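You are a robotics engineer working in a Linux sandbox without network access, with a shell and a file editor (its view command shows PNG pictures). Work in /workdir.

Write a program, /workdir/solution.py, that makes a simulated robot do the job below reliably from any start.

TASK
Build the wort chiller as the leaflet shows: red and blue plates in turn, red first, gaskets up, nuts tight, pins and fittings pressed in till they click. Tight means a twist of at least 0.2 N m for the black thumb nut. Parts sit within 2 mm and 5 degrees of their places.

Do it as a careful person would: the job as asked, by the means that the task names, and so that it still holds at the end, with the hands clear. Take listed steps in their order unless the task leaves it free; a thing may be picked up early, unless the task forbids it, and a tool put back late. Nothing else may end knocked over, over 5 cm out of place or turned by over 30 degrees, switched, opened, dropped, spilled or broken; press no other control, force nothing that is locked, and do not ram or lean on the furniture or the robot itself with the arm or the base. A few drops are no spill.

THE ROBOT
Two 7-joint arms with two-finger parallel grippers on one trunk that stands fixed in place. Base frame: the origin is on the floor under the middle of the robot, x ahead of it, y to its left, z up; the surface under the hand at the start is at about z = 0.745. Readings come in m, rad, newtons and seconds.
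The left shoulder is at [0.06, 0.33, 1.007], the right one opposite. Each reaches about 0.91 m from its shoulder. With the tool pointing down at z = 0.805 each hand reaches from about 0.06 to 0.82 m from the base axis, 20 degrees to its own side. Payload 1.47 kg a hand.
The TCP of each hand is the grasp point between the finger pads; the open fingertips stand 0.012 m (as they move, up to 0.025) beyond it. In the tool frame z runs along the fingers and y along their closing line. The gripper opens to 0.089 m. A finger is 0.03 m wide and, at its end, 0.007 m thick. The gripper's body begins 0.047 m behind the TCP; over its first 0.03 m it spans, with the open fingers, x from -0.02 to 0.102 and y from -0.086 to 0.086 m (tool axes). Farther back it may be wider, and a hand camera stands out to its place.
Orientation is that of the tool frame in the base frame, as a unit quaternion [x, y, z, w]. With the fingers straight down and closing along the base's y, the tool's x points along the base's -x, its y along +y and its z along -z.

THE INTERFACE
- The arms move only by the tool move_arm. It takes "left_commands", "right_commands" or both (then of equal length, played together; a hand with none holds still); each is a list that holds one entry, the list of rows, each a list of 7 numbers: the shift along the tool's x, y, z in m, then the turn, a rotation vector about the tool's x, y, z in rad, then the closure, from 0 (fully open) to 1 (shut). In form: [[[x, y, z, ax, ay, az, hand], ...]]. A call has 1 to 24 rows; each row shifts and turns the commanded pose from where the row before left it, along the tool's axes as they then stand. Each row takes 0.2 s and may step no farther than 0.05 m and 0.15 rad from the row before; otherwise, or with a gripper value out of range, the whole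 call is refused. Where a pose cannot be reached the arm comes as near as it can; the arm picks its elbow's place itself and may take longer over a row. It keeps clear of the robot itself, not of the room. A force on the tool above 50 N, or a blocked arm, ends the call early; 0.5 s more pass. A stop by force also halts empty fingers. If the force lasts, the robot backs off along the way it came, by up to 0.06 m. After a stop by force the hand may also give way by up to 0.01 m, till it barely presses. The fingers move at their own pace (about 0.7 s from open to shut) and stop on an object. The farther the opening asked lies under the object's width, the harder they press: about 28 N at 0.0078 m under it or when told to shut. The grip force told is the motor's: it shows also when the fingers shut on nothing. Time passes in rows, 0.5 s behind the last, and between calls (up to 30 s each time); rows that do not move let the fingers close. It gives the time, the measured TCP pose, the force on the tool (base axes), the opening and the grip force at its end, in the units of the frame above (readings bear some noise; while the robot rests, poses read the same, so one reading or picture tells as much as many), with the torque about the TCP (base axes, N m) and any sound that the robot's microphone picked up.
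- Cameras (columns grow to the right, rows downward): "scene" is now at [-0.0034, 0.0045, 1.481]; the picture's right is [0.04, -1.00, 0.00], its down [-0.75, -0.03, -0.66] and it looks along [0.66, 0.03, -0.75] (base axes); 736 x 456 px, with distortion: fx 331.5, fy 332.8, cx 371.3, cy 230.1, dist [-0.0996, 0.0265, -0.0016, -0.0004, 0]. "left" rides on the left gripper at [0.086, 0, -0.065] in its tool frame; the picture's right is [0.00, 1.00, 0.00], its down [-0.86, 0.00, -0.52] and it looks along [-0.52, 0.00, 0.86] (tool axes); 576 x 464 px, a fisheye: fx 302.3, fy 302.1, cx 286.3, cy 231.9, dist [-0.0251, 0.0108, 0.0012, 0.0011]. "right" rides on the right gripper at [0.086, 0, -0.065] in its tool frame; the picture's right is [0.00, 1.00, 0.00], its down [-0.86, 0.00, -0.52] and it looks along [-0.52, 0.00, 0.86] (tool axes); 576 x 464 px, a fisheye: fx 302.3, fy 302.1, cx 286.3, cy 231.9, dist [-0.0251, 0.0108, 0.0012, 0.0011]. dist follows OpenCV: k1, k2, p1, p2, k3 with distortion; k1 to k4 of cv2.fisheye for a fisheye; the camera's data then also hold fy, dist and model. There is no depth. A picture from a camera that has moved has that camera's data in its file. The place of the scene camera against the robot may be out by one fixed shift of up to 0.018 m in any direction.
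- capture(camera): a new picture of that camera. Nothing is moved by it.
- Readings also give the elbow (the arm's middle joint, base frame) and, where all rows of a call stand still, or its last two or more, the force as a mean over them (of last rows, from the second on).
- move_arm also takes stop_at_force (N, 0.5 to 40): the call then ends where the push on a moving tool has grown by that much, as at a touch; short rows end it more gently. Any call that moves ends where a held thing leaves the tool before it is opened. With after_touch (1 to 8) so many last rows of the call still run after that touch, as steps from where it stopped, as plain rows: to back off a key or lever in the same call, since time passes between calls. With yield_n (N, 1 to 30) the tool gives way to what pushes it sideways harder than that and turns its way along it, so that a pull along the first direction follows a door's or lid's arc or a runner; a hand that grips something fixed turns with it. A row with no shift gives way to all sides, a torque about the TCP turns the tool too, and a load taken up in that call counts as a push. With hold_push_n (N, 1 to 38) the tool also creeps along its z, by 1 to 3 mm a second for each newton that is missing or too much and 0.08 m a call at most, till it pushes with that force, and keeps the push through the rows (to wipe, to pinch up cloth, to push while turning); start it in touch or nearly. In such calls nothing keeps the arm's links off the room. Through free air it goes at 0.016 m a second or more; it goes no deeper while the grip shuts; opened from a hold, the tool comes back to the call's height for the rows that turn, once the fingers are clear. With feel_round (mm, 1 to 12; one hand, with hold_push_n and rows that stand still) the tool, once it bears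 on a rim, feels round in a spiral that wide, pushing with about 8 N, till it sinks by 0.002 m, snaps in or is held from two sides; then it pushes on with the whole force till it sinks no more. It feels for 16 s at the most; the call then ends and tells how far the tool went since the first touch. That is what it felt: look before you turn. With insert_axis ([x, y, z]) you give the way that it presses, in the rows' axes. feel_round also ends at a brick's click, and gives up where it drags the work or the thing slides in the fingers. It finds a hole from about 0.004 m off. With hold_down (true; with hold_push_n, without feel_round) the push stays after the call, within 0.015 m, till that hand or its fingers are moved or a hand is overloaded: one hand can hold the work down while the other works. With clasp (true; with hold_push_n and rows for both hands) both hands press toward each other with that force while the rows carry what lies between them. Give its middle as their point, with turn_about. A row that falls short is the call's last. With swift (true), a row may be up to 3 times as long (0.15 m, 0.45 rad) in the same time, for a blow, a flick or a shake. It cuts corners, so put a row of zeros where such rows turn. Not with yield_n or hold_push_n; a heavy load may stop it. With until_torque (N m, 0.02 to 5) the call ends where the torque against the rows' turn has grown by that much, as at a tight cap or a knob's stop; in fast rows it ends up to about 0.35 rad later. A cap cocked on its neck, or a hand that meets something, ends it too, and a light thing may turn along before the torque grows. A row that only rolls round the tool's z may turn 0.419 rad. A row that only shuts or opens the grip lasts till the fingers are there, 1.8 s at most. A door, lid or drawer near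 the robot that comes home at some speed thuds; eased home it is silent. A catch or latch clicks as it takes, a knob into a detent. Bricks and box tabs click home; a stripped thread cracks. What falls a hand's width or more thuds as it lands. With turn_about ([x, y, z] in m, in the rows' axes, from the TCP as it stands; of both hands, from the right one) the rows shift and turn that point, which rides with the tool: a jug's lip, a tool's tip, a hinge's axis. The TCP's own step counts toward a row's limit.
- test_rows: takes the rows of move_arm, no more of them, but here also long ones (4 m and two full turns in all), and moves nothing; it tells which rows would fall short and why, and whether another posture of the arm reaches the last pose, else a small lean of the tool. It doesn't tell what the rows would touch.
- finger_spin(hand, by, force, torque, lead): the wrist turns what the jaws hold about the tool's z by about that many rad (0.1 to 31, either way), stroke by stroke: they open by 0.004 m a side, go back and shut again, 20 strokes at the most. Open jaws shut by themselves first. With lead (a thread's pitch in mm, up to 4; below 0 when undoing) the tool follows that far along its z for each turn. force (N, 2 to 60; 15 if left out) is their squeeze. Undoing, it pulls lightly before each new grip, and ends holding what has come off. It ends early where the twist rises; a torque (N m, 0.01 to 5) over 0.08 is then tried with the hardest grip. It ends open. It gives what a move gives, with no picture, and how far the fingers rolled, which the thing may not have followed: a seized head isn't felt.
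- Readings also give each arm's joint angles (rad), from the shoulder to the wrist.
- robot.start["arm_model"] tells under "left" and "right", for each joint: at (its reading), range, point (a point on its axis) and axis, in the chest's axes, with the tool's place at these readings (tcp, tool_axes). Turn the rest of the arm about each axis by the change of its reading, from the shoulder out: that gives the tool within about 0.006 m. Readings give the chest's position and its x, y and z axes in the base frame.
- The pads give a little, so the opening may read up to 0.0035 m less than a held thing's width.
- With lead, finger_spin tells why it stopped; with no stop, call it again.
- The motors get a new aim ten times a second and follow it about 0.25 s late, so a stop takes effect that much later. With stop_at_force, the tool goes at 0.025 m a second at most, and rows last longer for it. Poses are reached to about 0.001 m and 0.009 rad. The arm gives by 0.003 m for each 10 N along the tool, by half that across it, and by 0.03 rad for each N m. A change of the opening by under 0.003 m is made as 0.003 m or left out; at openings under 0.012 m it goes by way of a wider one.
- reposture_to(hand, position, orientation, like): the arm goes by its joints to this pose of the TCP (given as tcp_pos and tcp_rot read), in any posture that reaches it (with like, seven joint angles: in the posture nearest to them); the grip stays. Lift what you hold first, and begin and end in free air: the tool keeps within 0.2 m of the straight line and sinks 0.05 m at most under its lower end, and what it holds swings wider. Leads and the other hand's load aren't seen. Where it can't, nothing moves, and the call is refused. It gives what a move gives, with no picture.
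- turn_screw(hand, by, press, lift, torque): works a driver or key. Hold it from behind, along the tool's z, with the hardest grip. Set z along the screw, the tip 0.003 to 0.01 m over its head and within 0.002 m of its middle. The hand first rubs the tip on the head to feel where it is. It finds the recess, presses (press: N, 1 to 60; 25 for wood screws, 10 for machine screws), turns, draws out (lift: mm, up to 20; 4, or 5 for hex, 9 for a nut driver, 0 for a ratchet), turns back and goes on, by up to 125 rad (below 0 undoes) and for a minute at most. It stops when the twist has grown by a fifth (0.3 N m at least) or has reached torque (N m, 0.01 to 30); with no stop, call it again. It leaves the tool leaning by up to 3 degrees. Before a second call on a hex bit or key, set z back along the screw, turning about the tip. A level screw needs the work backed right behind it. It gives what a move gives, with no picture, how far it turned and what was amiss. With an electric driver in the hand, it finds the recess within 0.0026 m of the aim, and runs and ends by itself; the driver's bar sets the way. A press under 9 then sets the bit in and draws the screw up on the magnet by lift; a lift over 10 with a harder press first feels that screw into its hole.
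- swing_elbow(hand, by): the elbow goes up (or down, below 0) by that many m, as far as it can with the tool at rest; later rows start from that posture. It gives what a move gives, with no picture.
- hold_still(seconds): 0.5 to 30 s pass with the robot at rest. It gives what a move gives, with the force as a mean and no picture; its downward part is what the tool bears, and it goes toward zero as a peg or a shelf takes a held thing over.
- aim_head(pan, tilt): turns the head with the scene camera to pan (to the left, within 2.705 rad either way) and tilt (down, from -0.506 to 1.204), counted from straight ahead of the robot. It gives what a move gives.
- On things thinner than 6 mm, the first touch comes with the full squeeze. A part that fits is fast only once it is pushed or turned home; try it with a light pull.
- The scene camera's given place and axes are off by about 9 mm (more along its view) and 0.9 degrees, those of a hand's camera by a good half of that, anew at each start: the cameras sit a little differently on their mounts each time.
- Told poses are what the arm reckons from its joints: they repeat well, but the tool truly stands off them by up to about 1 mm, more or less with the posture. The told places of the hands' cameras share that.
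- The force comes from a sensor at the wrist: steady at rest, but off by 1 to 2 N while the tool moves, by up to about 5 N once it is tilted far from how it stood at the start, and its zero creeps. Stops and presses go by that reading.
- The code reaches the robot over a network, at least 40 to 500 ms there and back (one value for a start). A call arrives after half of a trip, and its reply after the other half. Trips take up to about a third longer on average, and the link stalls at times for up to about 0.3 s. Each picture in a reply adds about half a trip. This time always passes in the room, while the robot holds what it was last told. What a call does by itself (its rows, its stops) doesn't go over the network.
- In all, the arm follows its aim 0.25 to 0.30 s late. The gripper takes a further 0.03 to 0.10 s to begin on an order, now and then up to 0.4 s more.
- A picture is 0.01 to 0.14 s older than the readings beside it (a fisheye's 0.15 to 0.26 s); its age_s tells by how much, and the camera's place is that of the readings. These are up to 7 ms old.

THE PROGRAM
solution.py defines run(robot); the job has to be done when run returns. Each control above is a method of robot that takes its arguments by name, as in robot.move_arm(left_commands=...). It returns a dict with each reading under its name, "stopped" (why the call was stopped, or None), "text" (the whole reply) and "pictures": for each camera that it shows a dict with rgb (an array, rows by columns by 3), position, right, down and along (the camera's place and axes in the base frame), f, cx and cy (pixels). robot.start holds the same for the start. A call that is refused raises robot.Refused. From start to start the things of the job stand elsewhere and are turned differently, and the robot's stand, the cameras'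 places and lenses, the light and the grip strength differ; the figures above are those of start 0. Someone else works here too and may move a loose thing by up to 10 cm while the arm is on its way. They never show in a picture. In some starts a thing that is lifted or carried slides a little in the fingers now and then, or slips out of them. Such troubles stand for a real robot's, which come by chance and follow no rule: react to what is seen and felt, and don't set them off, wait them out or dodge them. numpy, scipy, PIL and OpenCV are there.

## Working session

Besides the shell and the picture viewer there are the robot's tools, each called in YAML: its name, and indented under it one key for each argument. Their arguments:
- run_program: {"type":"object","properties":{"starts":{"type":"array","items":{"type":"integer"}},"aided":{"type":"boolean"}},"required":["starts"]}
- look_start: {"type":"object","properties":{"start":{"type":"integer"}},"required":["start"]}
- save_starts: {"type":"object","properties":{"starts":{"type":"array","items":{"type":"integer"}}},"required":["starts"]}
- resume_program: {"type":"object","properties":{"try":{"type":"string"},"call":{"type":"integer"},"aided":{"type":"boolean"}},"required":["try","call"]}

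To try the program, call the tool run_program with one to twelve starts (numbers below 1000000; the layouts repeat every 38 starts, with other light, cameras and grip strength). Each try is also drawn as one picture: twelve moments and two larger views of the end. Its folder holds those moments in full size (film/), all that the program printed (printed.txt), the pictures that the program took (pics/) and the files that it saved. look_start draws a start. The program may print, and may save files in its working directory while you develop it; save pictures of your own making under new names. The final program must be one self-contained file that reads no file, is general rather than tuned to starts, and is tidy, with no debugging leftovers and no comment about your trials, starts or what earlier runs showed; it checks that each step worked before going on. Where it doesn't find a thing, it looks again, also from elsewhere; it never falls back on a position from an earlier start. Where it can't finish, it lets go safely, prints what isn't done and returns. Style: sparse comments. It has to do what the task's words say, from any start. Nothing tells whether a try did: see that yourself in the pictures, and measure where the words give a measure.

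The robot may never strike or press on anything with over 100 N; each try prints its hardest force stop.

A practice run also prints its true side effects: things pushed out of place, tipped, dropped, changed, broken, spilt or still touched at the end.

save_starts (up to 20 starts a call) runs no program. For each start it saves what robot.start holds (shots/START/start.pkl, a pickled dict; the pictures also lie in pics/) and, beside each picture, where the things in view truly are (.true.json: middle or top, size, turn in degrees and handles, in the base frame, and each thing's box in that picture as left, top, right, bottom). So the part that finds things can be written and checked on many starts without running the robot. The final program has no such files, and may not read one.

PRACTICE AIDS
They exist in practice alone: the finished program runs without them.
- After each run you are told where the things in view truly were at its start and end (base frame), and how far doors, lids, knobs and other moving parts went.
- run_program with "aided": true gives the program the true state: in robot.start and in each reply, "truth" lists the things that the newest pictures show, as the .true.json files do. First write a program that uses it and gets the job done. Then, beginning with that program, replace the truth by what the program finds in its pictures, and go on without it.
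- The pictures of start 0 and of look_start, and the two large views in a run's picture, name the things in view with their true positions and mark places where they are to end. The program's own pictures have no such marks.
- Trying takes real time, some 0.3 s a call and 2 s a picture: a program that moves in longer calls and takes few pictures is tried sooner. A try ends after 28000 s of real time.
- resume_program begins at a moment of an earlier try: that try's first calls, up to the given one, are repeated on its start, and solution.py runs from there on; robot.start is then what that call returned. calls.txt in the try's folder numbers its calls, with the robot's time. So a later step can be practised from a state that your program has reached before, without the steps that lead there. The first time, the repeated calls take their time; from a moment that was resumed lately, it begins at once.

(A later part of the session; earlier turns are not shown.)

View /workdir/pics/m.png

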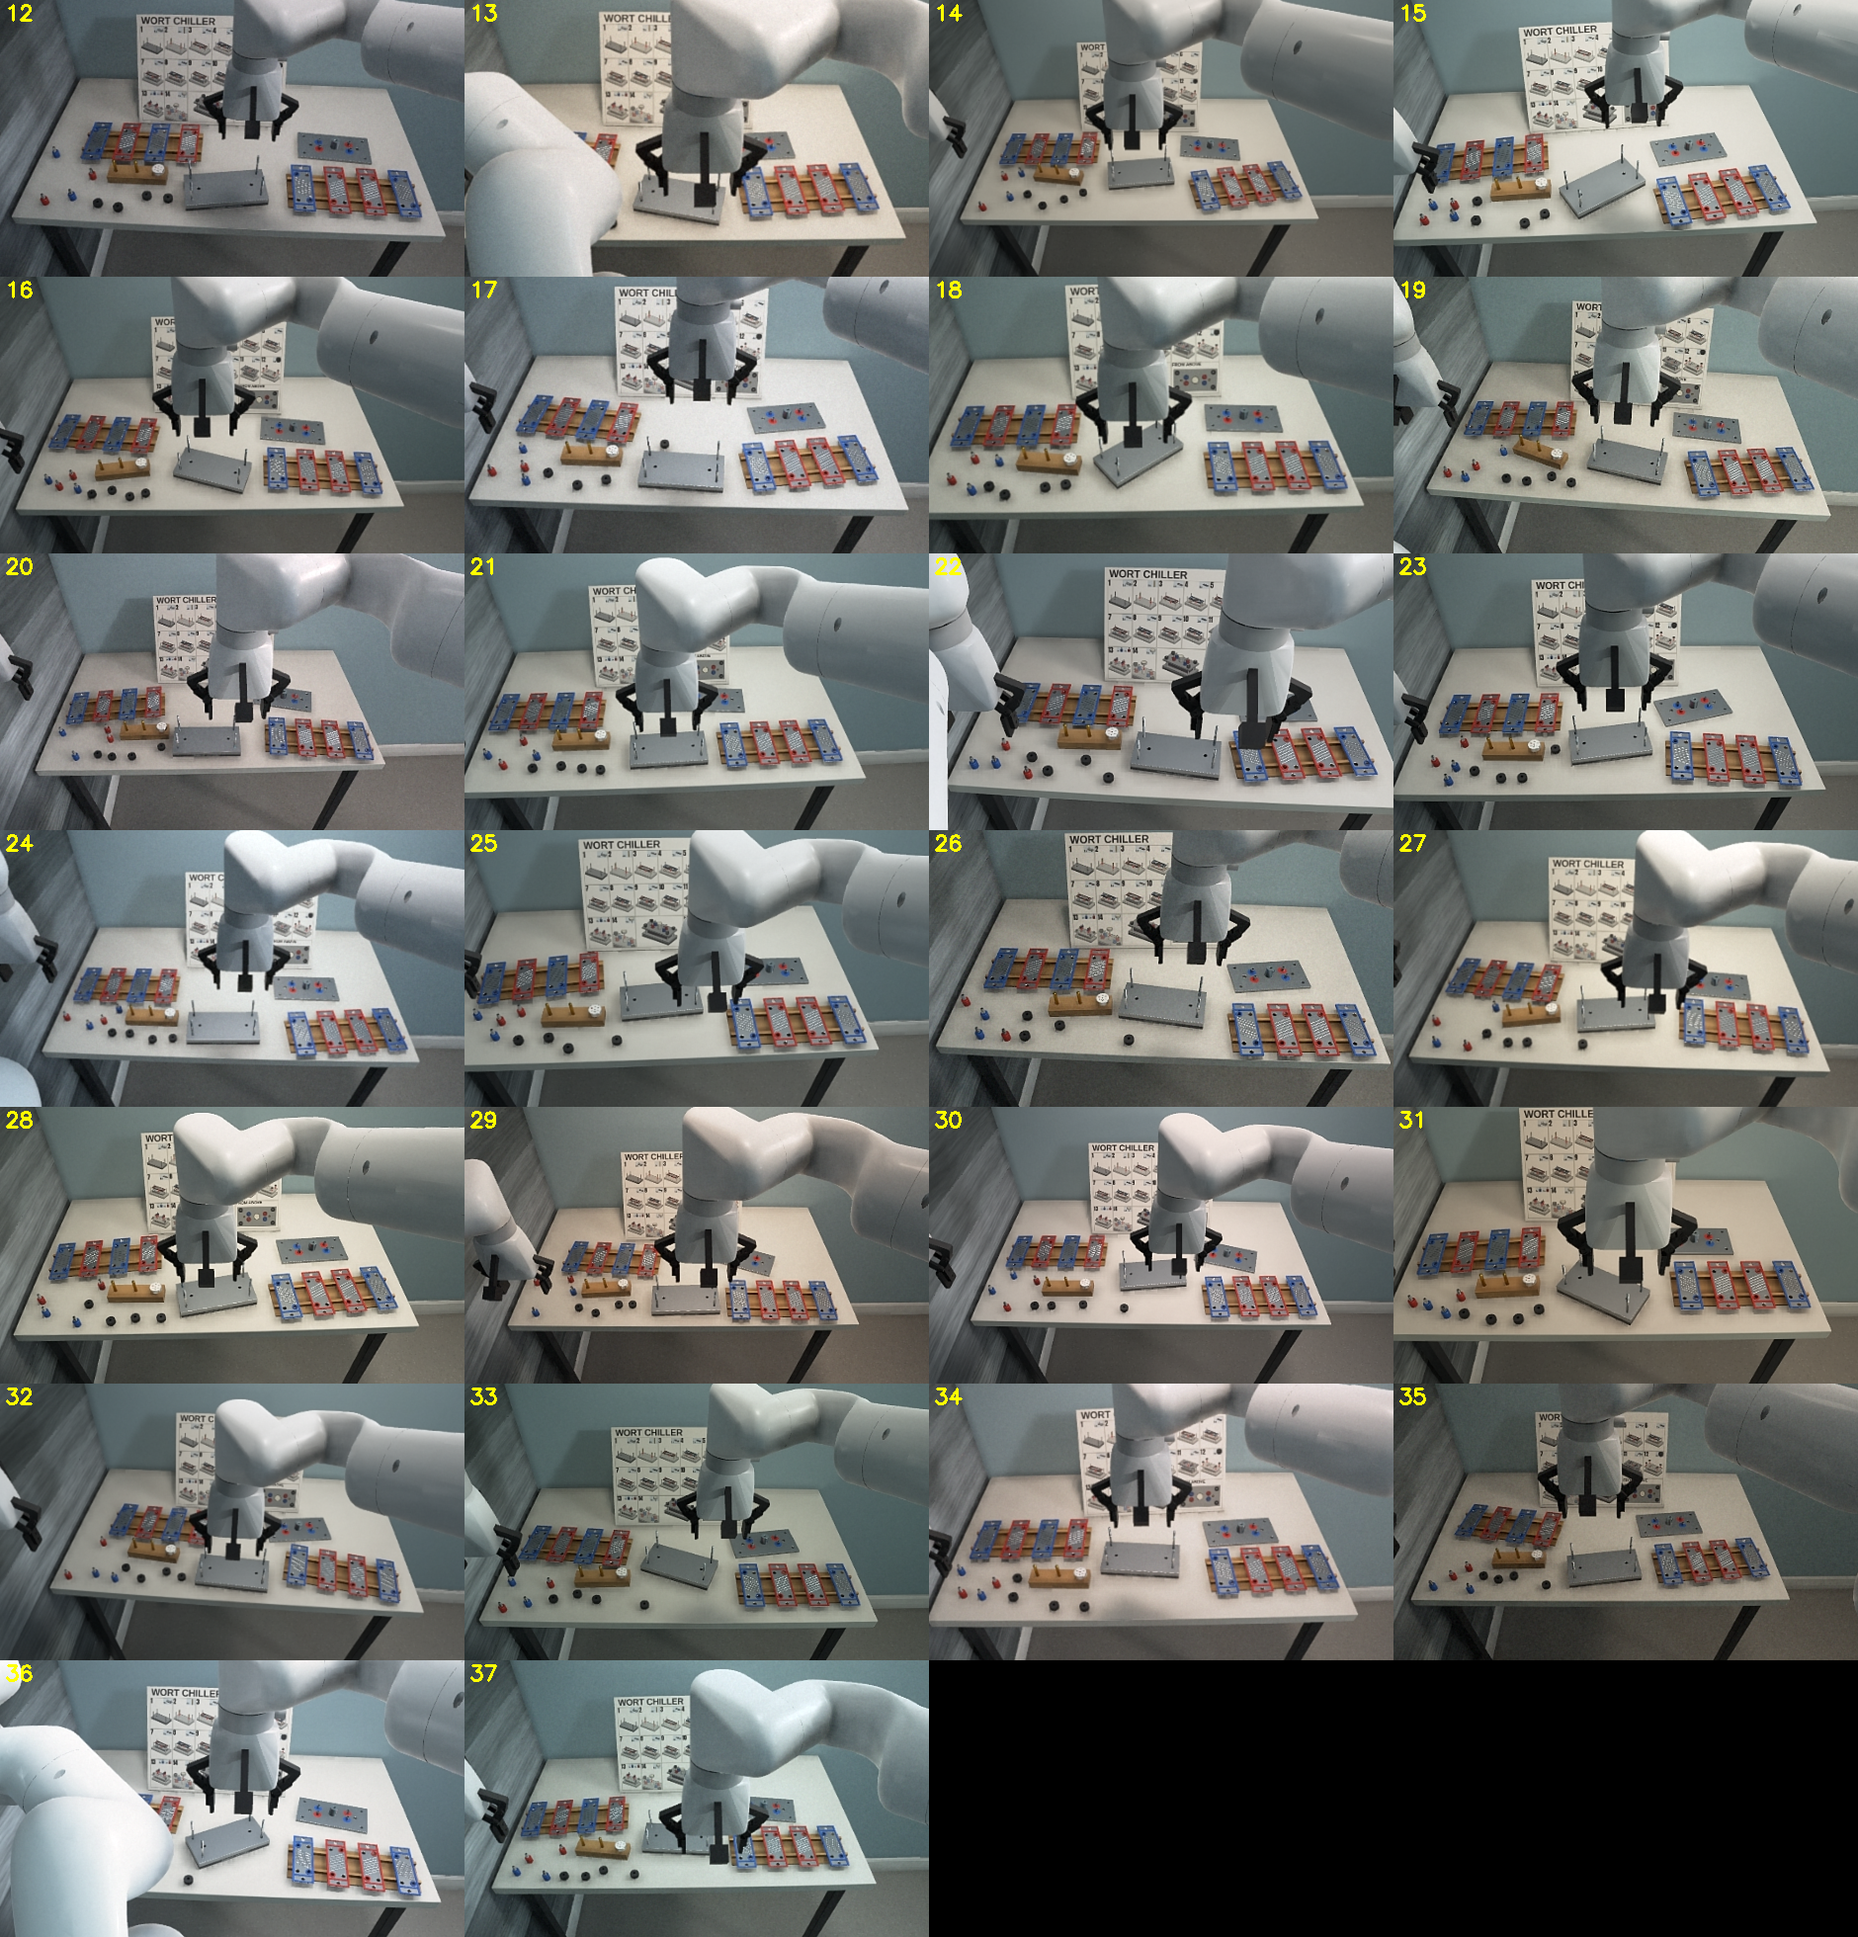

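```bash
mkdir -p /workdir/dev && cd /workdir/dev && cat > lib0.py <<'EOF'
import time, pickle
import numpy as np, cv2
from scipy.spatial.transform import Rotation as Rot

def rays(cam, uv):
    uv = np.asarray(uv, float).reshape(-1, 1, 2)
    K = np.array([[cam['f'], 0, cam['cx']], [0, cam.get('fy', cam['f']), cam['cy']], [0, 0, 1.]])
    d = np.asarray(cam['dist'], float)
    if cam['model'] == 'fisheye':
        n = cv2.fisheye.undistortPoints(uv, K, d[:4]).reshape(-1, 2)
    else:
        n = cv2.undistortPoints(uv, K, d).reshape(-1, 2)
    A = np.array([cam['right'], cam['down'], cam['along']])
    r = np.c_[n, np.ones(len(n))] @ A
    return r / np.linalg.norm(r, axis=1, keepdims=True)

def on_plane(cam, uv, z):
    r = rays(cam, uv); p = np.asarray(cam['position'])
    return p + r * ((z - p[2]) / r[:, 2:3])

def project(cam, P):
    A = np.array([cam['right'], cam['down'], cam['along']])
    q = (np.asarray(P, float).reshape(-1, 3) - cam['position']) @ A.T
    d = cam['dist']
    if cam['model'] == 'fisheye':
        r = np.hypot(q[:, 0], q[:, 1]) + 1e-12
        t = np.arctan2(r, q[:, 2])
        s = t * (1 + d[0]*t**2 + d[1]*t**4 + d[2]*t**6 + d[3]*t**8) / r
        x, y = q[:, 0]*s, q[:, 1]*s
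    else:
        a, b = q[:, 0]/q[:, 2], q[:, 1]/q[:, 2]
        r2 = a*a + b*b
        k = 1 + d[0]*r2 + d[1]*r2*r2 + d[4]*r2**3
        x = a*k + 2*d[2]*a*b + d[3]*(r2 + 2*a*a)
        y = b*k + d[2]*(r2 + 2*b*b) + 2*d[3]*a*b
    return np.c_[cam['f']*x + cam['cx'], cam.get('fy', cam['f'])*y + cam['cy']]

def down(yaw=0., pitch=0.):
    return Rot.from_euler('z', yaw) * Rot.from_euler('y', -pitch) * Rot.from_quat([0, 1, 0, 0])

class Arm:
    def __init__(s, robot, side):
        s.r, s.side = robot, side
        s.last = robot.start
        s.p = np.array(robot.start[side + '_tcp_pos']); s.R = Rot.from_quat(robot.start[side + '_tcp_rot'])
        s.g = 0.
    def rows(s, p, R, g, step=0.045, turn=0.14):
        rv = (s.R.inv() * R).as_rotvec()
        n = int(max(1, np.ceil(np.linalg.norm(p - s.p)/step), np.ceil(np.linalg.norm(rv)/turn)))
        out = []
        for i in range(n):
            Ri = s.R * Rot.from_rotvec(rv*i/n)
            out.append([*map(float, Ri.inv().apply((p - s.p)/n)), *map(float, rv/n), float(g)])
        return out
    def go(s, p, R=None, g=None, step=0.045, **kw):
        p = np.array(p, float); R = s.R if R is None else R; g = s.g if g is None else g
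        rows = s.rows(p, R, g, step)
        for i in range(0, len(rows), 24):
            s.last = s.r.move_arm(**{s.side + '_commands': [rows[i:i+24]]}, **kw)
        s.p, s.R, s.g = p, R, g
        print(s.side, 'go', np.round(p, 4), '->', s.last[s.side + '_tcp_pos'], s.last['stopped'], list(s.last.get('pictures', {})), s.last['time_s'])
        return s.last
EOF
python3 -c "
from lib0 import *
st=pickle.load(open('../shots/0/start.pkl','rb'))
c=st['pictures']['scene']
print(on_plane(c,[[321,173],[452,175],[246,140],[520,146],[193,262],[567,273]],0.745))
c=st['pictures']['right']
print(on_plane(c,[[203,331],[410,331]],0.745))
im=st['pictures']['scene']['rgb'][60:290,180:580]
cv2.imwrite('../pics/m.png',cv2.resize(im,None,fx=3.5,fy=3.5,interpolation=cv2.INTER_CUBIC)[...,::-1])
"
```

```text
[[ 0.903764    0.22178634  0.745     ]
 [ 0.91443046 -0.23735498  0.745     ]
 [ 1.10058711  0.55489789  0.745     ]
 [ 1.11100446 -0.53199691  0.745     ]
 [ 0.50404668  0.52752212  0.745     ]
 [ 0.51270654 -0.51059004  0.745     ]]
[[ 0.8900297  -0.19378869  0.745     ]
 [ 0.89970173  0.1874994   0.745     ]]
```

View /workdir/pics/m.png

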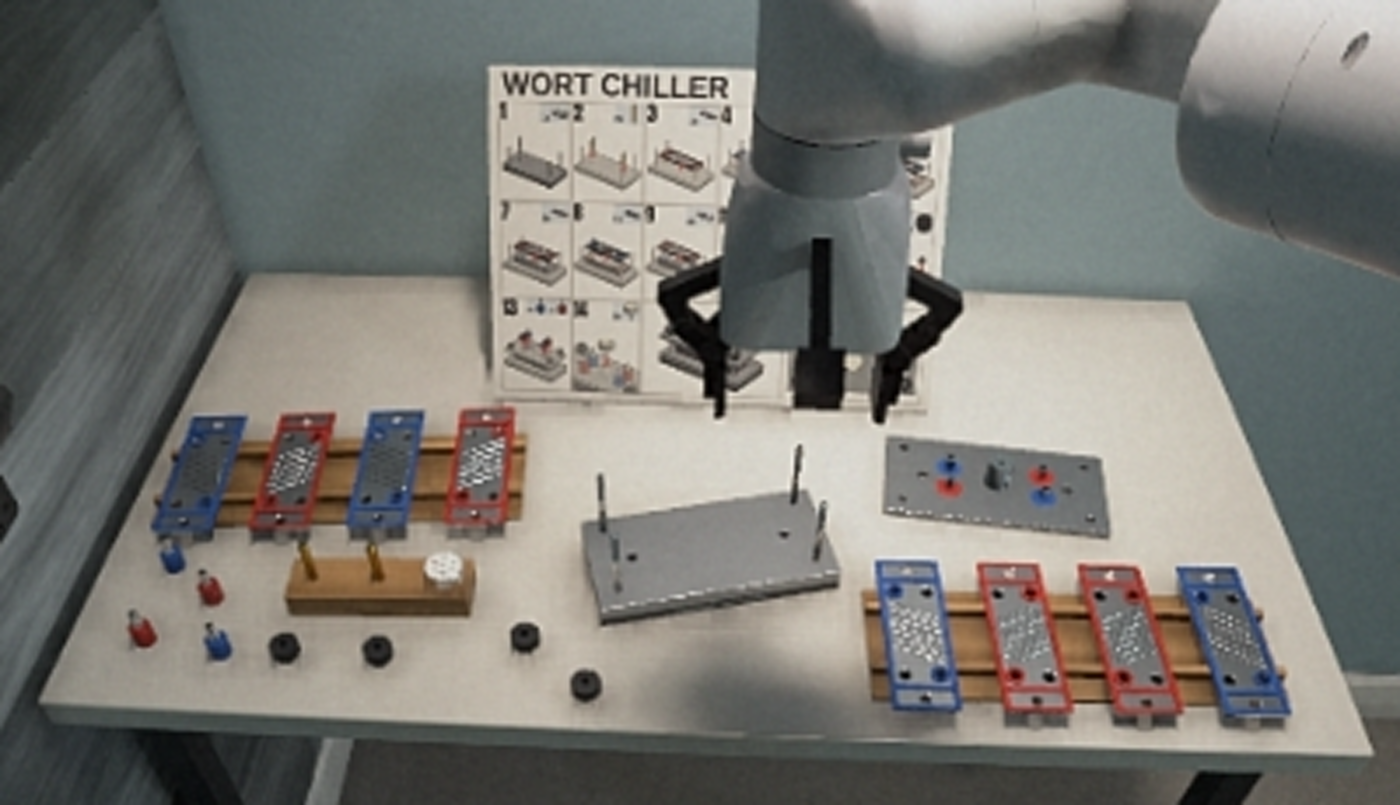

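```bash
cd /workdir/dev && cat > exp1.py <<'EOF'

def run(robot):
    L, R = Arm(robot, 'left'), Arm(robot, 'right')
    shots = {}
    def snap(a, name):
        r = robot.capture(camera=a.side)
        shots[name] = r['pictures'][a.side]
        return r
    pit = np.radians(35)
    R.go([0.7, -0.13, 1.08], down(0, pit))
    print(R.last['text'])
    r = snap(R, 'far')
    print(r['text'], r.keys())
    for z in (1.09, 1.0, 0.92):
        for y in (-0.14, -0.03):
            R.go([0.83 + (z-0.92)*0.15, y, z], down(0, pit)); snap(R, f'leaf_{y}_{z}')
    R.go([0.7, -0.2, 1.0], down(0, 0))
    R.go([0.76, -0.25, 0.86], down(0, -0.2)); snap(R, 'cover')
    R.go([0.6, -0.2, 0.86], down(0, -0.2)); snap(R, 'plates')
    R.go([0.6, -0.2, 0.80], down(0, 0)); snap(R, 'plates2')
    R.go([0.6, -0.2, 0.92], down(0, 0))
    R.go([0.66, 0.0, 0.9], down(0, -0.2)); snap(R, 'base')
    R.go([0.45, -0.4, 1.0], down(0, 0))
    L.go([0.7, 0.2, 1.08], down(0, pit))
    for z in (1.09, 1.0, 0.92):
        for y in (0.15, 0.06):
            L.go([0.83 + (z-0.92)*0.15, y, z], down(0, pit)); snap(L, f'leaf_{y}_{z}')
    L.go([0.7, 0.25, 1.0], down(0, 0))
    L.go([0.62, 0.26, 0.84], down(0, 0)); snap(L, 'pins')
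    L.go([0.58, 0.42, 0.84], down(0, 0)); snap(L, 'fit')
    L.go([0.55, 0.42, 0.80], down(0, 0.2)); snap(L, 'fit2')
    L.go([0.55, 0.22, 0.83], down(0, 0.3)); snap(L, 'therm')
    L.go([0.45, 0.4, 1.0], down(0, 0))
    shots['scene'] = robot.capture(camera='scene')['pictures']['scene']
    pickle.dump(shots, open('shots.pkl', 'wb'))
EOF
cat lib0.py exp1.py > ../solution.py
```

```text
(no output)
```

run_program:
  starts: [0]

```text
start 0: the program ran to its end; ended at 51 s after 49 calls; force stops 1, the hardest at 82 N; side effects: none; picture: runs/003_start0/film.png
truly, at the start (base frame, m): chiller base middle [0.676, 0.007, 0.789], turned -75.0 degrees; red chiller plate middle [0.774, 0.213, 0.762], turned 5.0 degrees; blue chiller plate middle [0.597, -0.16, 0.762], turned 1.0 degrees; red chiller plate middle [0.76, 0.383, 0.762], turned 5.0 degrees; blue chiller plate middle [0.767, 0.298, 0.762], turned 5.0 degrees; red chiller plate middle [0.6, -0.33, 0.762], turned 1.0 degrees; blue chiller plate middle [0.602, -0.415, 0.762], turned 1.0 degrees; red chiller plate middle [0.598, -0.245, 0.762], turned 1.0 degrees; blue chiller plate middle [0.754, 0.467, 0.762], turned 5.0 degrees; chiller cover plate middle [0.783, -0.25, 0.762], turned -96.0 degrees; brass guide pin middle [0.625, 0.329, 0.779], turned -88.0 degrees; brass guide pin middle [0.627, 0.274, 0.779], turned -88.0 degrees; black thumb nut middle [0.562, 0.339, 0.753], turned -92.0 degrees; black thumb nut middle [0.563, 0.263, 0.753], turned -113.0 degrees; black thumb nut middle [0.538, 0.097, 0.753], turned -91.0 degrees; black thumb nut middle [0.582, 0.149, 0.753], turned -84.0 degrees
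truly, at the end (base frame, m): chiller base middle [0.676, 0.007, 0.789], turned -75.0 degrees; red chiller plate middle [0.774, 0.213, 0.762], turned 5.0 degrees; blue chiller plate middle [0.597, -0.16, 0.762], turned 1.0 degrees; red chiller plate middle [0.76, 0.383, 0.762], turned 5.0 degrees; blue chiller plate middle [0.767, 0.298, 0.762], turned 5.0 degrees; red chiller plate middle [0.6, -0.33, 0.762], turned 1.0 degrees; blue chiller plate middle [0.602, -0.415, 0.762], turned 1.0 degrees; red chiller plate middle [0.598, -0.245, 0.762], turned 1.0 degrees; blue chiller plate middle [0.754, 0.467, 0.762], turned 5.0 degrees; chiller cover plate middle [0.783, -0.25, 0.762], turned -96.0 degrees; brass guide pin middle [0.625, 0.329, 0.779], turned -88.0 degrees; brass guide pin middle [0.627, 0.274, 0.779], turned -88.0 degrees; black thumb nut middle [0.562, 0.339, 0.753], turned -92.0 degrees; black thumb nut middle [0.563, 0.263, 0.753], turned -113.0 degrees; black thumb nut middle [0.538, 0.097, 0.753], turned -91.0 degrees; black thumb nut middle [0.582, 0.149, 0.753], turned -84.0 degrees
[0.6998, -0.1298, 1.0798]
right_tcp_rot: [0.001, 0.954, 0.001, 0.3]
right_contact_force: [0.0, 0.1, 0.7]
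right_moment: [-0.03, 0.05, 0.01]
right_finger_gap: 0.0889
right_grasp_force: 0.1
right_joint angles: [-0.028, 0.276, 0.433, 1.627, -0.48, 0.733, -2.51]
right_elbow: [0.186, -0.3112, 1.2758]
right joints allow a turn about the tool's z of: [5.76, -0.524]
chest position: [-0.0001, 0.0001, 1.0069]
chest axes: [[1.0, 0.0, 0.0], [0.0, 1.0, 0.0], [0.0, 0.0, 1.0]]
head pan, tilt: [0.045, 0.848]
taken dict_keys(['stopped', 'text', 'taken', 'pictures'])
right go [ 0.8555 -0.14    1.09  ] -> [0.8383, -0.1382, 1.0882] None [] 3.5
right go [ 0.8555 -0.03    1.09  ] -> [0.837, -0.1327, 1.0887] None [] 4.5
right go [ 0.842 -0.14   1.   ] -> [0.824, -0.2421, 0.9987] None [] 7.0
right go [ 0.842 -0.03   1.   ] -> [0.8241, -0.1336, 0.999] None [] 9.2
right go [ 0.83 -0.14  0.92] -> [0.8132, -0.2413, 0.9181] None [] 11.6
right go [ 0.83 -0.03  0.92] -> [0.8118, -0.1305, 0.9186] None [] 13.0
right go [ 0.7 -0.2  1. ] -> [0.6821, -0.3008, 0.9979] None [] 14.9
right go [ 0.76 -0.25  0.86] -> [0.7307, -0.342, 0.8838] None [] 16.5
right go [ 0.6  -0.2   0.86] -> [0.5702, -0.2932, 0.8781] None [] 18.3
right go [ 0.6 -0.2  0.8] -> [0.5731, -0.2921, 0.8177] None [] 19.6
right go [ 0.6  -0.2   0.92] -> [0.5685, -0.293, 0.9378] None [] 20.9
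right go [0.66 0.   0.9 ] -> [0.628, -0.0937, 0.9212] None [] 23.4
right go [ 0.45 -0.4   1.  ] -> [0.4161, -0.4936, 1.0116] None [] 27.1
left go [0.7  0.2  1.08] -> [0.7002, 0.1995, 1.08] None [] 29.6
left go [0.8555 0.15   1.09  ] -> [0.8298, 0.1584, 1.0881] None [] 31.9
left go [0.8555 0.06   1.09  ] -> [0.8291, 0.1517, 1.088] None [] 33.8
left go [0.842 0.15  1.   ] -> [0.8155, 0.2415, 0.9972] None [] 35.3
left go [0.842 0.06  1.   ] -> [0.8155, 0.1514, 0.9982] None [] 36.6
left go [0.83 0.15 0.92] -> [0.804, 0.2405, 0.9181] None [] 37.9
left go [0.83 0.06 0.92] -> [0.8036, 0.1522, 0.9184] None [] 39.0
left go [0.7  0.25 1.  ] -> [0.6744, 0.3409, 0.9968] None [] 41.8
left go [0.62 0.26 0.84] -> [0.5947, 0.3514, 0.8373] None [] 43.2
left go [0.58 0.42 0.84] -> [0.5667, 0.46, 0.8368] stopped in row 4 (left hand): the force on the tool passed its limit at 82 N (the readings are from after the stop); the commanded pose is now the measured one [] 44.9
left go [0.55 0.42 0.8 ] -> [0.5406, 0.4589, 0.7989] None [] 46.0
left go [0.55 0.22 0.83] -> [0.5311, 0.2636, 0.8248] None [] 48.5
left go [0.45 0.4  1.  ] -> [0.4342, 0.444, 0.996] None [] 50.6
```

```bash
cd /workdir; ls runs/003_start0 runs/003_start0/pics runs/003_start0/film; head -50 runs/003_start0/printed.txt; head -20 runs/003_start0/calls.txt
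```

```text
runs/003_start0:
calls.txt
film
film.png
pics
printed.txt
shots.pkl
solution.py

runs/003_start0/film:
00_0s.png
01_7s.png
02_13s.png
03_18s.png
04_23s.png
05_30s.png
06_30s.png
07_35s.png
08_42s.png
09_49s.png
10_51s.png
11_51s.png

runs/003_start0/pics:
000_left.json
000_left.png
000_right.json
000_right.png
000_scene.json
000_scene.png
002_right.json
002_right.png
004_right.json
004_right.png
006_right.json
006_right.png
009_right.json
009_right.png
011_right.json
011_right.png
013_right.json
013_right.png
016_right.json
016_right.png
019_right.json
019_right.png
022_right.json
022_right.png
024_right.json
024_right.png
028_right.json
028_right.png
033_left.json
033_left.png
035_left.json
035_left.png
038_left.json
038_left.png
040_left.json
040_left.png
042_left.json
042_left.png
044_left.json
044_left.png
048_left.json
048_left.png
050_left.json
050_left.png
052_left.json
052_left.png
055_left.json
055_left.png
057_scene.json
057_scene.png
right go [ 0.7  -0.13  1.08] -> [0.6998, -0.1298, 1.0798] None [] 1.6
time_s: 1.6
left_tcp_pos: [0.3653, 0.3891, 1.0986]
left_tcp_rot: [-0.001, 1.0, 0.0, 0.0]
left_contact_force: [0.1, -0.2, 0.0]
left_moment: [0.02, 0.02, 0.0]
left_finger_gap: 0.0889
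left_grasp_force: 0.0
left_joint angles: [-1.045, -0.709, 0.557, 2.155, 0.351, 1.613, 2.555]
left_elbow: [0.005, 0.181, 1.259]
right_tcp_pos: [0.6998, -0.1298, 1.0798]
right_tcp_rot: [0.001, 0.954, 0.001, 0.3]
right_contact_force: [0.0, 0.1, 0.7]
right_moment: [-0.03, 0.05, 0.01]
right_finger_gap: 0.0889
right_grasp_force: 0.1
right_joint angles: [-0.028, 0.276, 0.433, 1.627, -0.48, 0.733, -2.51]
right_elbow: [0.186, -0.3112, 1.2758]
right joints allow a turn about the tool's z of: [5.76, -0.524]
chest position: [-0.0001, 0.0001, 1.0069]
chest axes: [[1.0, 0.0, 0.0], [0.0, 1.0, 0.0], [0.0, 0.0, 1.0]]
head pan, tilt: [0.045, 0.848]
taken dict_keys(['stopped', 'text', 'taken', 'pictures'])
right go [ 0.8555 -0.14    1.09  ] -> [0.8383, -0.1382, 1.0882] None [] 3.5
right go [ 0.8555 -0.03    1.09  ] -> [0.837, -0.1327, 1.0887] None [] 4.5
right go [ 0.842 -0.14   1.   ] -> [0.824, -0.2421, 0.9987] None [] 7.0
right go [ 0.842 -0.03   1.   ] -> [0.8241, -0.1336, 0.999] None [] 9.2
right go [ 0.83 -0.14  0.92] -> [0.8132, -0.2413, 0.9181] None [] 11.6
right go [ 0.83 -0.03  0.92] -> [0.8118, -0.1305, 0.9186] None [] 13.0
right go [ 0.7 -0.2  1. ] -> [0.6821, -0.3008, 0.9979] None [] 14.9
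right go [ 0.76 -0.25  0.86] -> [0.7307, -0.342, 0.8838] None [] 16.5
right go [ 0.6  -0.2   0.86] -> [0.5702, -0.2932, 0.8781] None [] 18.3
right go [ 0.6 -0.2  0.8] -> [0.5731, -0.2921, 0.8177] None [] 19.6
right go [ 0.6  -0.2   0.92] -> [0.5685, -0.293, 0.9378] None [] 20.9
right go [0.66 0.   0.9 ] -> [0.628, -0.0937, 0.9212] None [] 23.4
right go [ 0.45 -0.4   1.  ] -> [0.4161, -0.4936, 1.0116] None [] 27.1
left go [0.7  0.2  1.08] -> [0.7002, 0.1995, 1.08] None [] 29.6
left go [0.8555 0.15   1.09  ] -> [0.8298, 0.1584, 1.0881] None [] 31.9
left go [0.8555 0.06   1.09  ] -> [0.8291, 0.1517, 1.088] None [] 33.8
left go [0.842 0.15  1.   ] -> [0.8155, 0.2415, 0.9972] None [] 35.3
left go [0.842 0.06  1.   ] -> [0.8155, 0.1514, 0.9982] None [] 36.6
left go [0.83 0.15 0.92] -> [0.804, 0.2405, 0.9181] None [] 37.9
left go [0.83 0.06 0.92] -> [0.8036, 0.1522, 0.9184] None [] 39.0
left go [0.7  0.25 1.  ] -> [0.6744, 0.3409, 0.9968] None [] 41.8
left go [0.62 0.26 0.84] -> [0.5947, 0.3514, 0.8373] None [] 43.2
left go [0.58 0.42 0.84] -> [0.5667, 0.46, 0.8368] stopped in row 4 (left hand): the force on the tool passed its limit at 82 N (the readings are from after the stop); the commanded pose is now the measured one [] 44.9
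left go [0.55 0.42 0.8 ] -> [0.5406, 0.4589, 0.7989] None [] 46.0
left go [0.55 0.22 0.83] -> [0.5311, 0.2636, 0.8248] None [] 48.5
left go [0.45 0.4  1.  ] -> [0.4342, 0.444, 0.996] None [] 50.6
1 1.6 s move_arm
2 1.7 s capture
3 3.5 s move_arm
4 3.6 s capture
5 4.5 s move_arm
6 4.6 s capture
7 7.0 s move_arm
8 7.1 s capture
9 9.2 s move_arm
10 9.3 s capture
11 11.6 s move_arm
12 11.6 s capture
13 13.0 s move_arm
14 13.1 s capture
15 14.9 s move_arm
16 16.5 s move_arm
17 16.6 s capture
18 18.3 s move_arm
19 18.4 s capture
20 19.6 s move_arm
```

View /workdir/runs/003_start0/film.png

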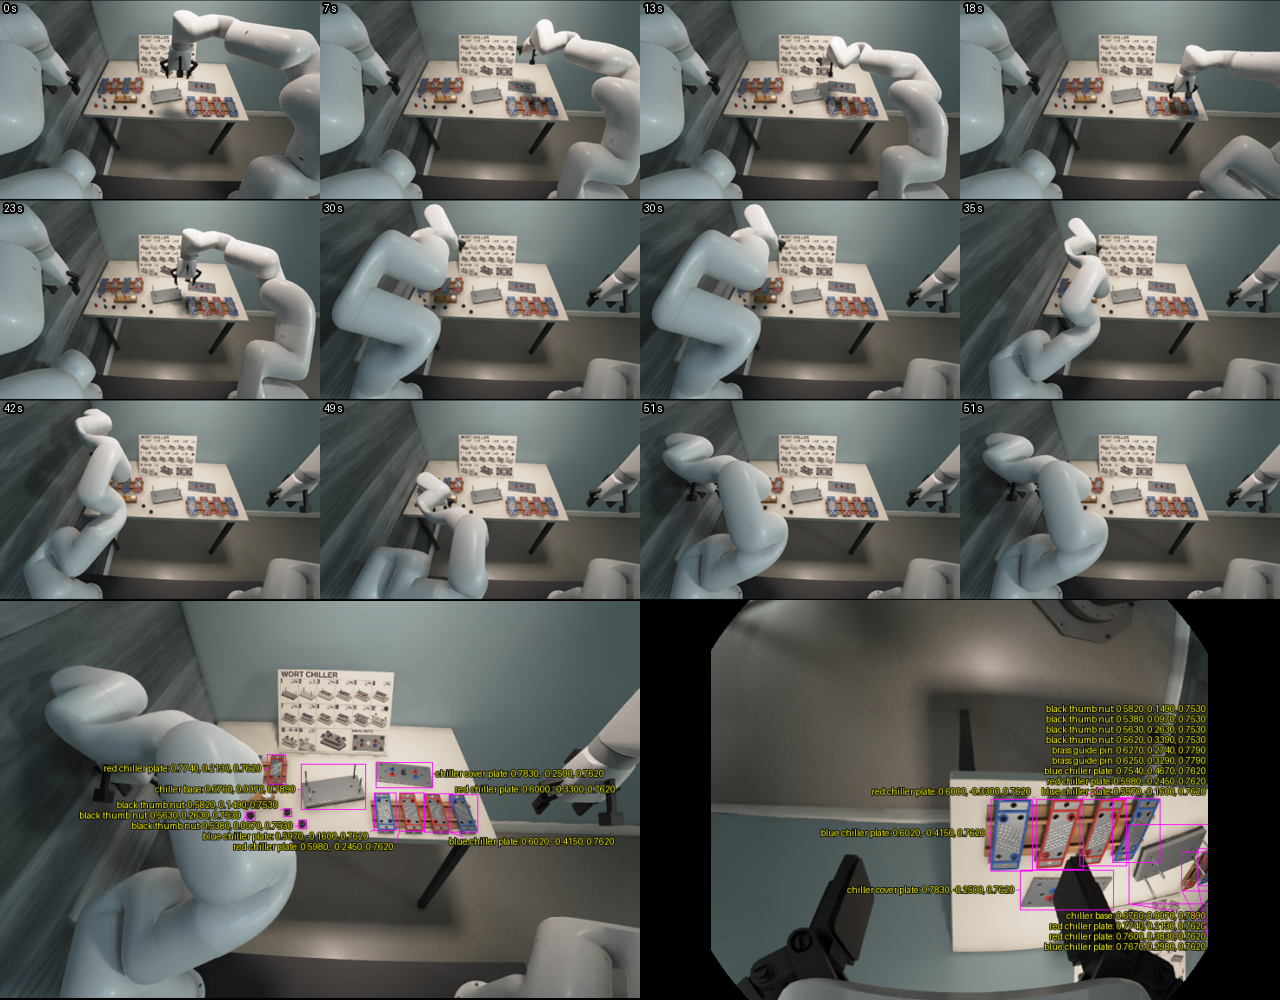

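```bash
cd /workdir/dev; python3 -c "
from lib0 import *
S=pickle.load(open('../runs/003_start0/shots.pkl','rb'))
ks=[k for k in S if k.startswith('leaf') or k=='far']
print(ks)
ims=[S[k]['rgb'][::-1,::-1] for k in ks][:12]
M=np.vstack([np.hstack(ims[i:i+3]) for i in range(0,12,3)])
cv2.imwrite('../pics/m.png',M[...,::-1])
"
```

```text
['far', 'leaf_-0.14_1.09', 'leaf_-0.03_1.09', 'leaf_-0.14_1.0', 'leaf_-0.03_1.0', 'leaf_-0.14_0.92', 'leaf_-0.03_0.92', 'leaf_0.15_1.09', 'leaf_0.06_1.09', 'leaf_0.15_1.0', 'leaf_0.06_1.0', 'leaf_0.15_0.92', 'leaf_0.06_0.92']
```

View /workdir/pics/m.png

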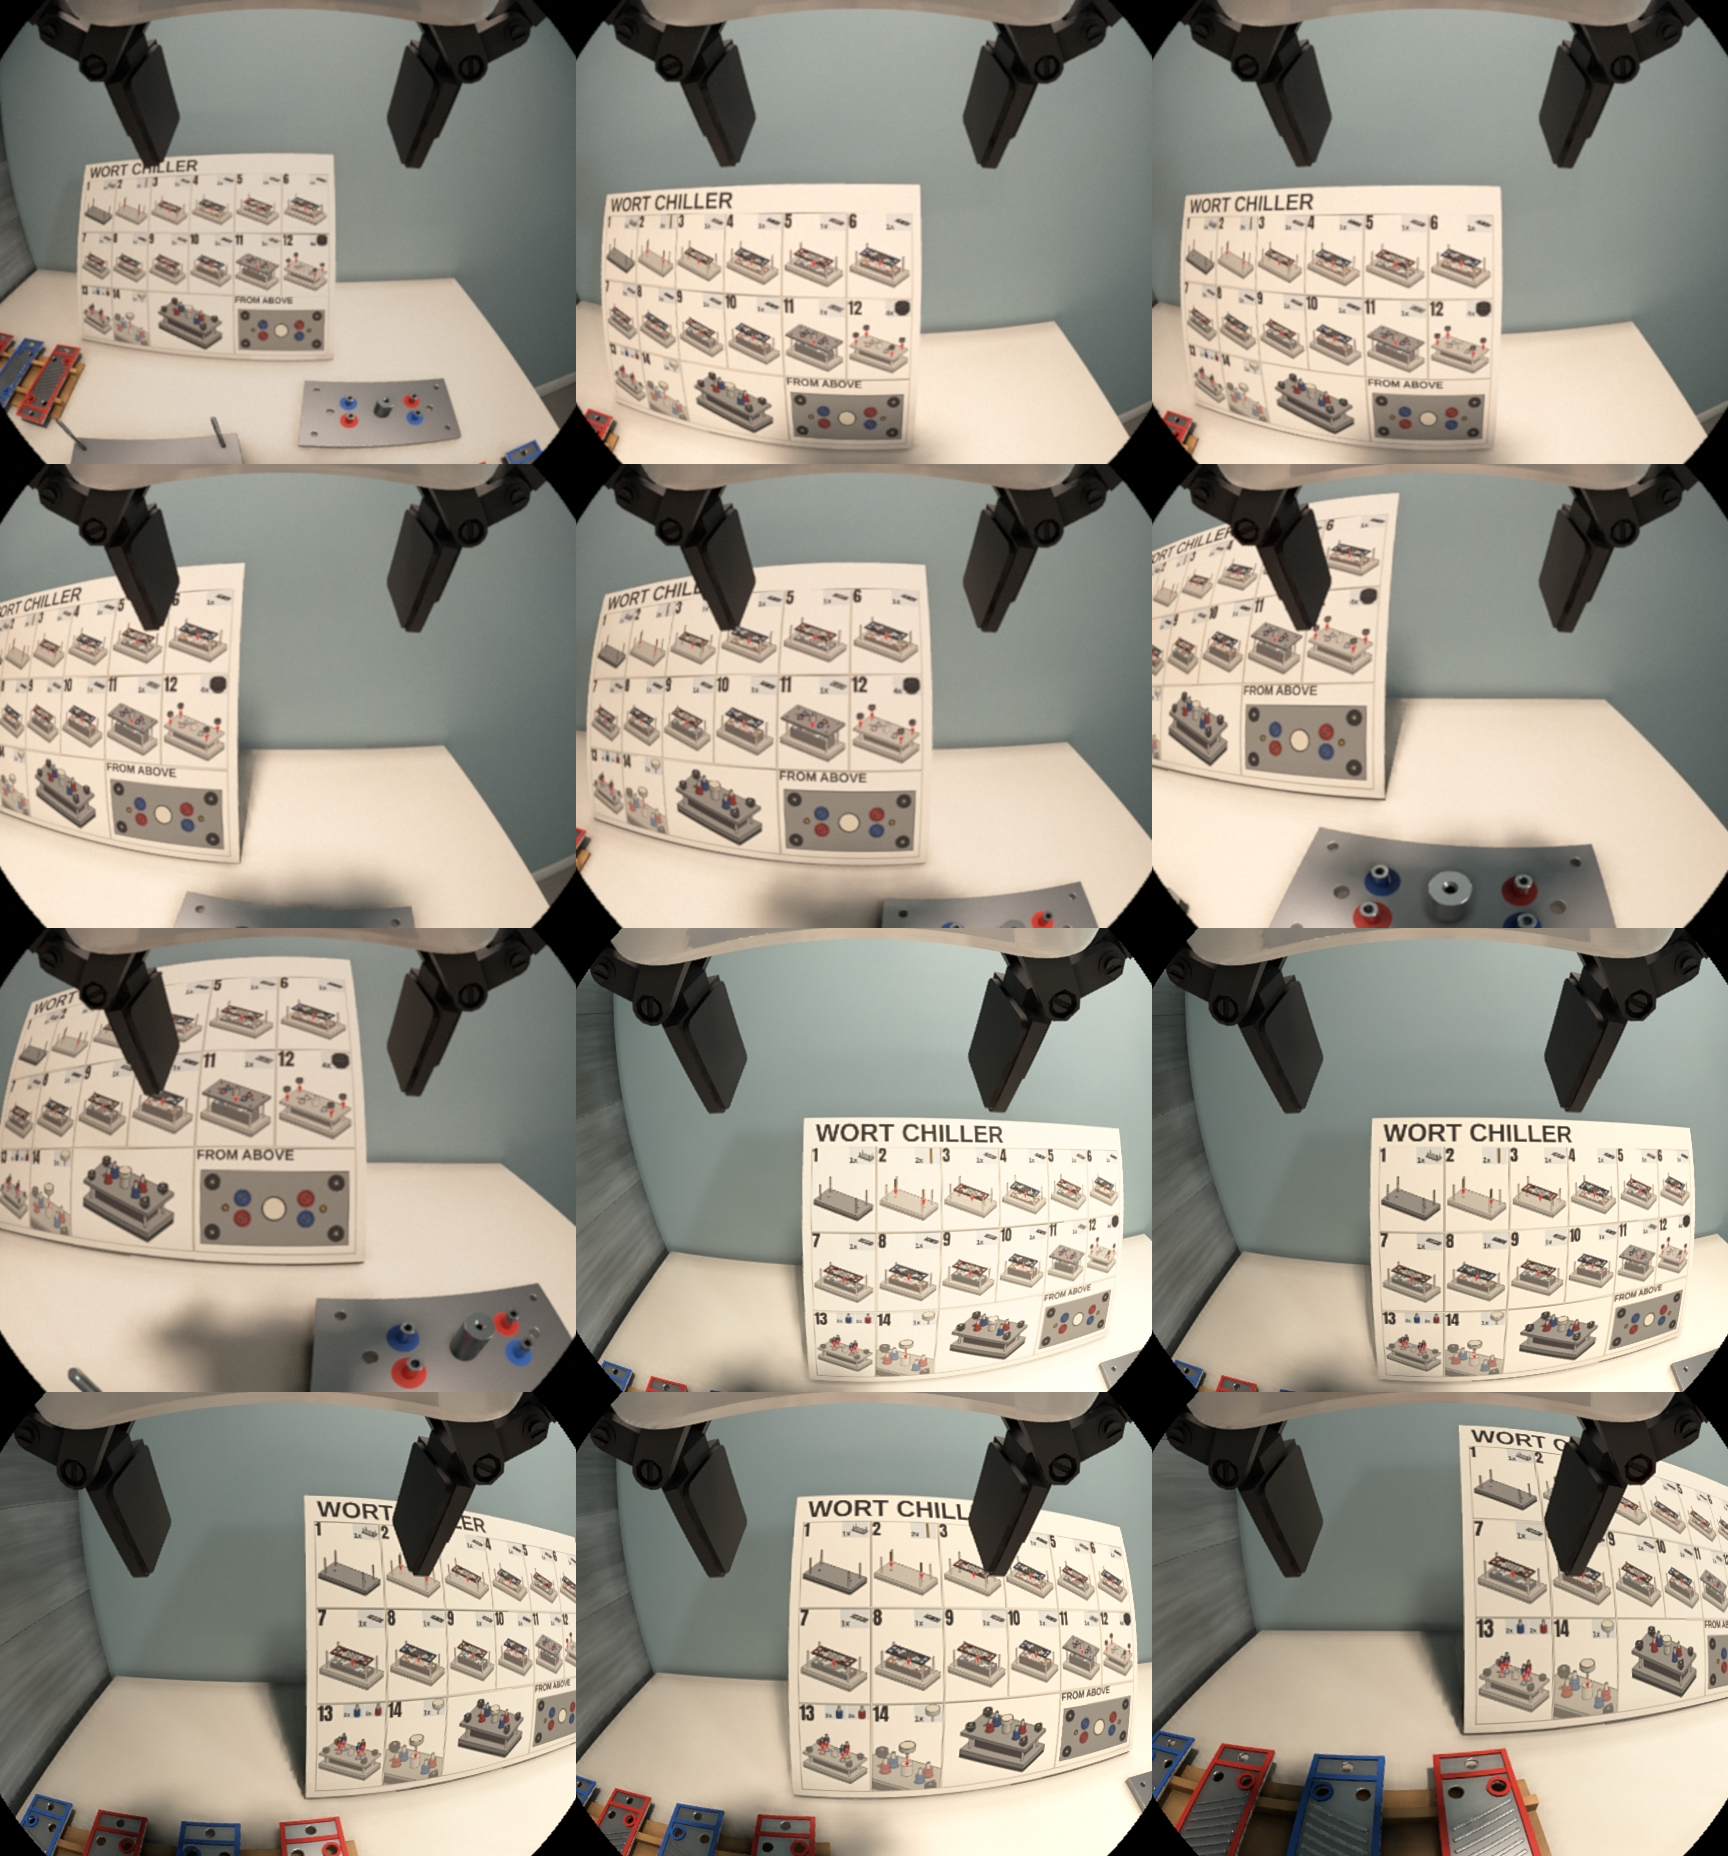

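```bash
cd /workdir/dev; python3 -c "
from lib0 import *
S=pickle.load(open('../runs/003_start0/shots.pkl','rb'))
im=S['leaf_0.06_0.92']['rgb'][::-1,::-1][30:360,190:576]
cv2.imwrite('../pics/m.png',cv2.resize(im,None,fx=4,fy=4,interpolation=cv2.INTER_CUBIC)[...,::-1])
ks=['cover','plates','plates2','base','pins','fit','fit2','therm']
ims=[S[k]['rgb'][::-1,::-1] for k in ks]+[S['fit']['rgb']*0]
M=np.vstack([np.hstack(ims[i:i+3]) for i in range(0,9,3)])
cv2.imwrite('../pics/m2.png',M[...,::-1])
"
```

```text
(no output)
```

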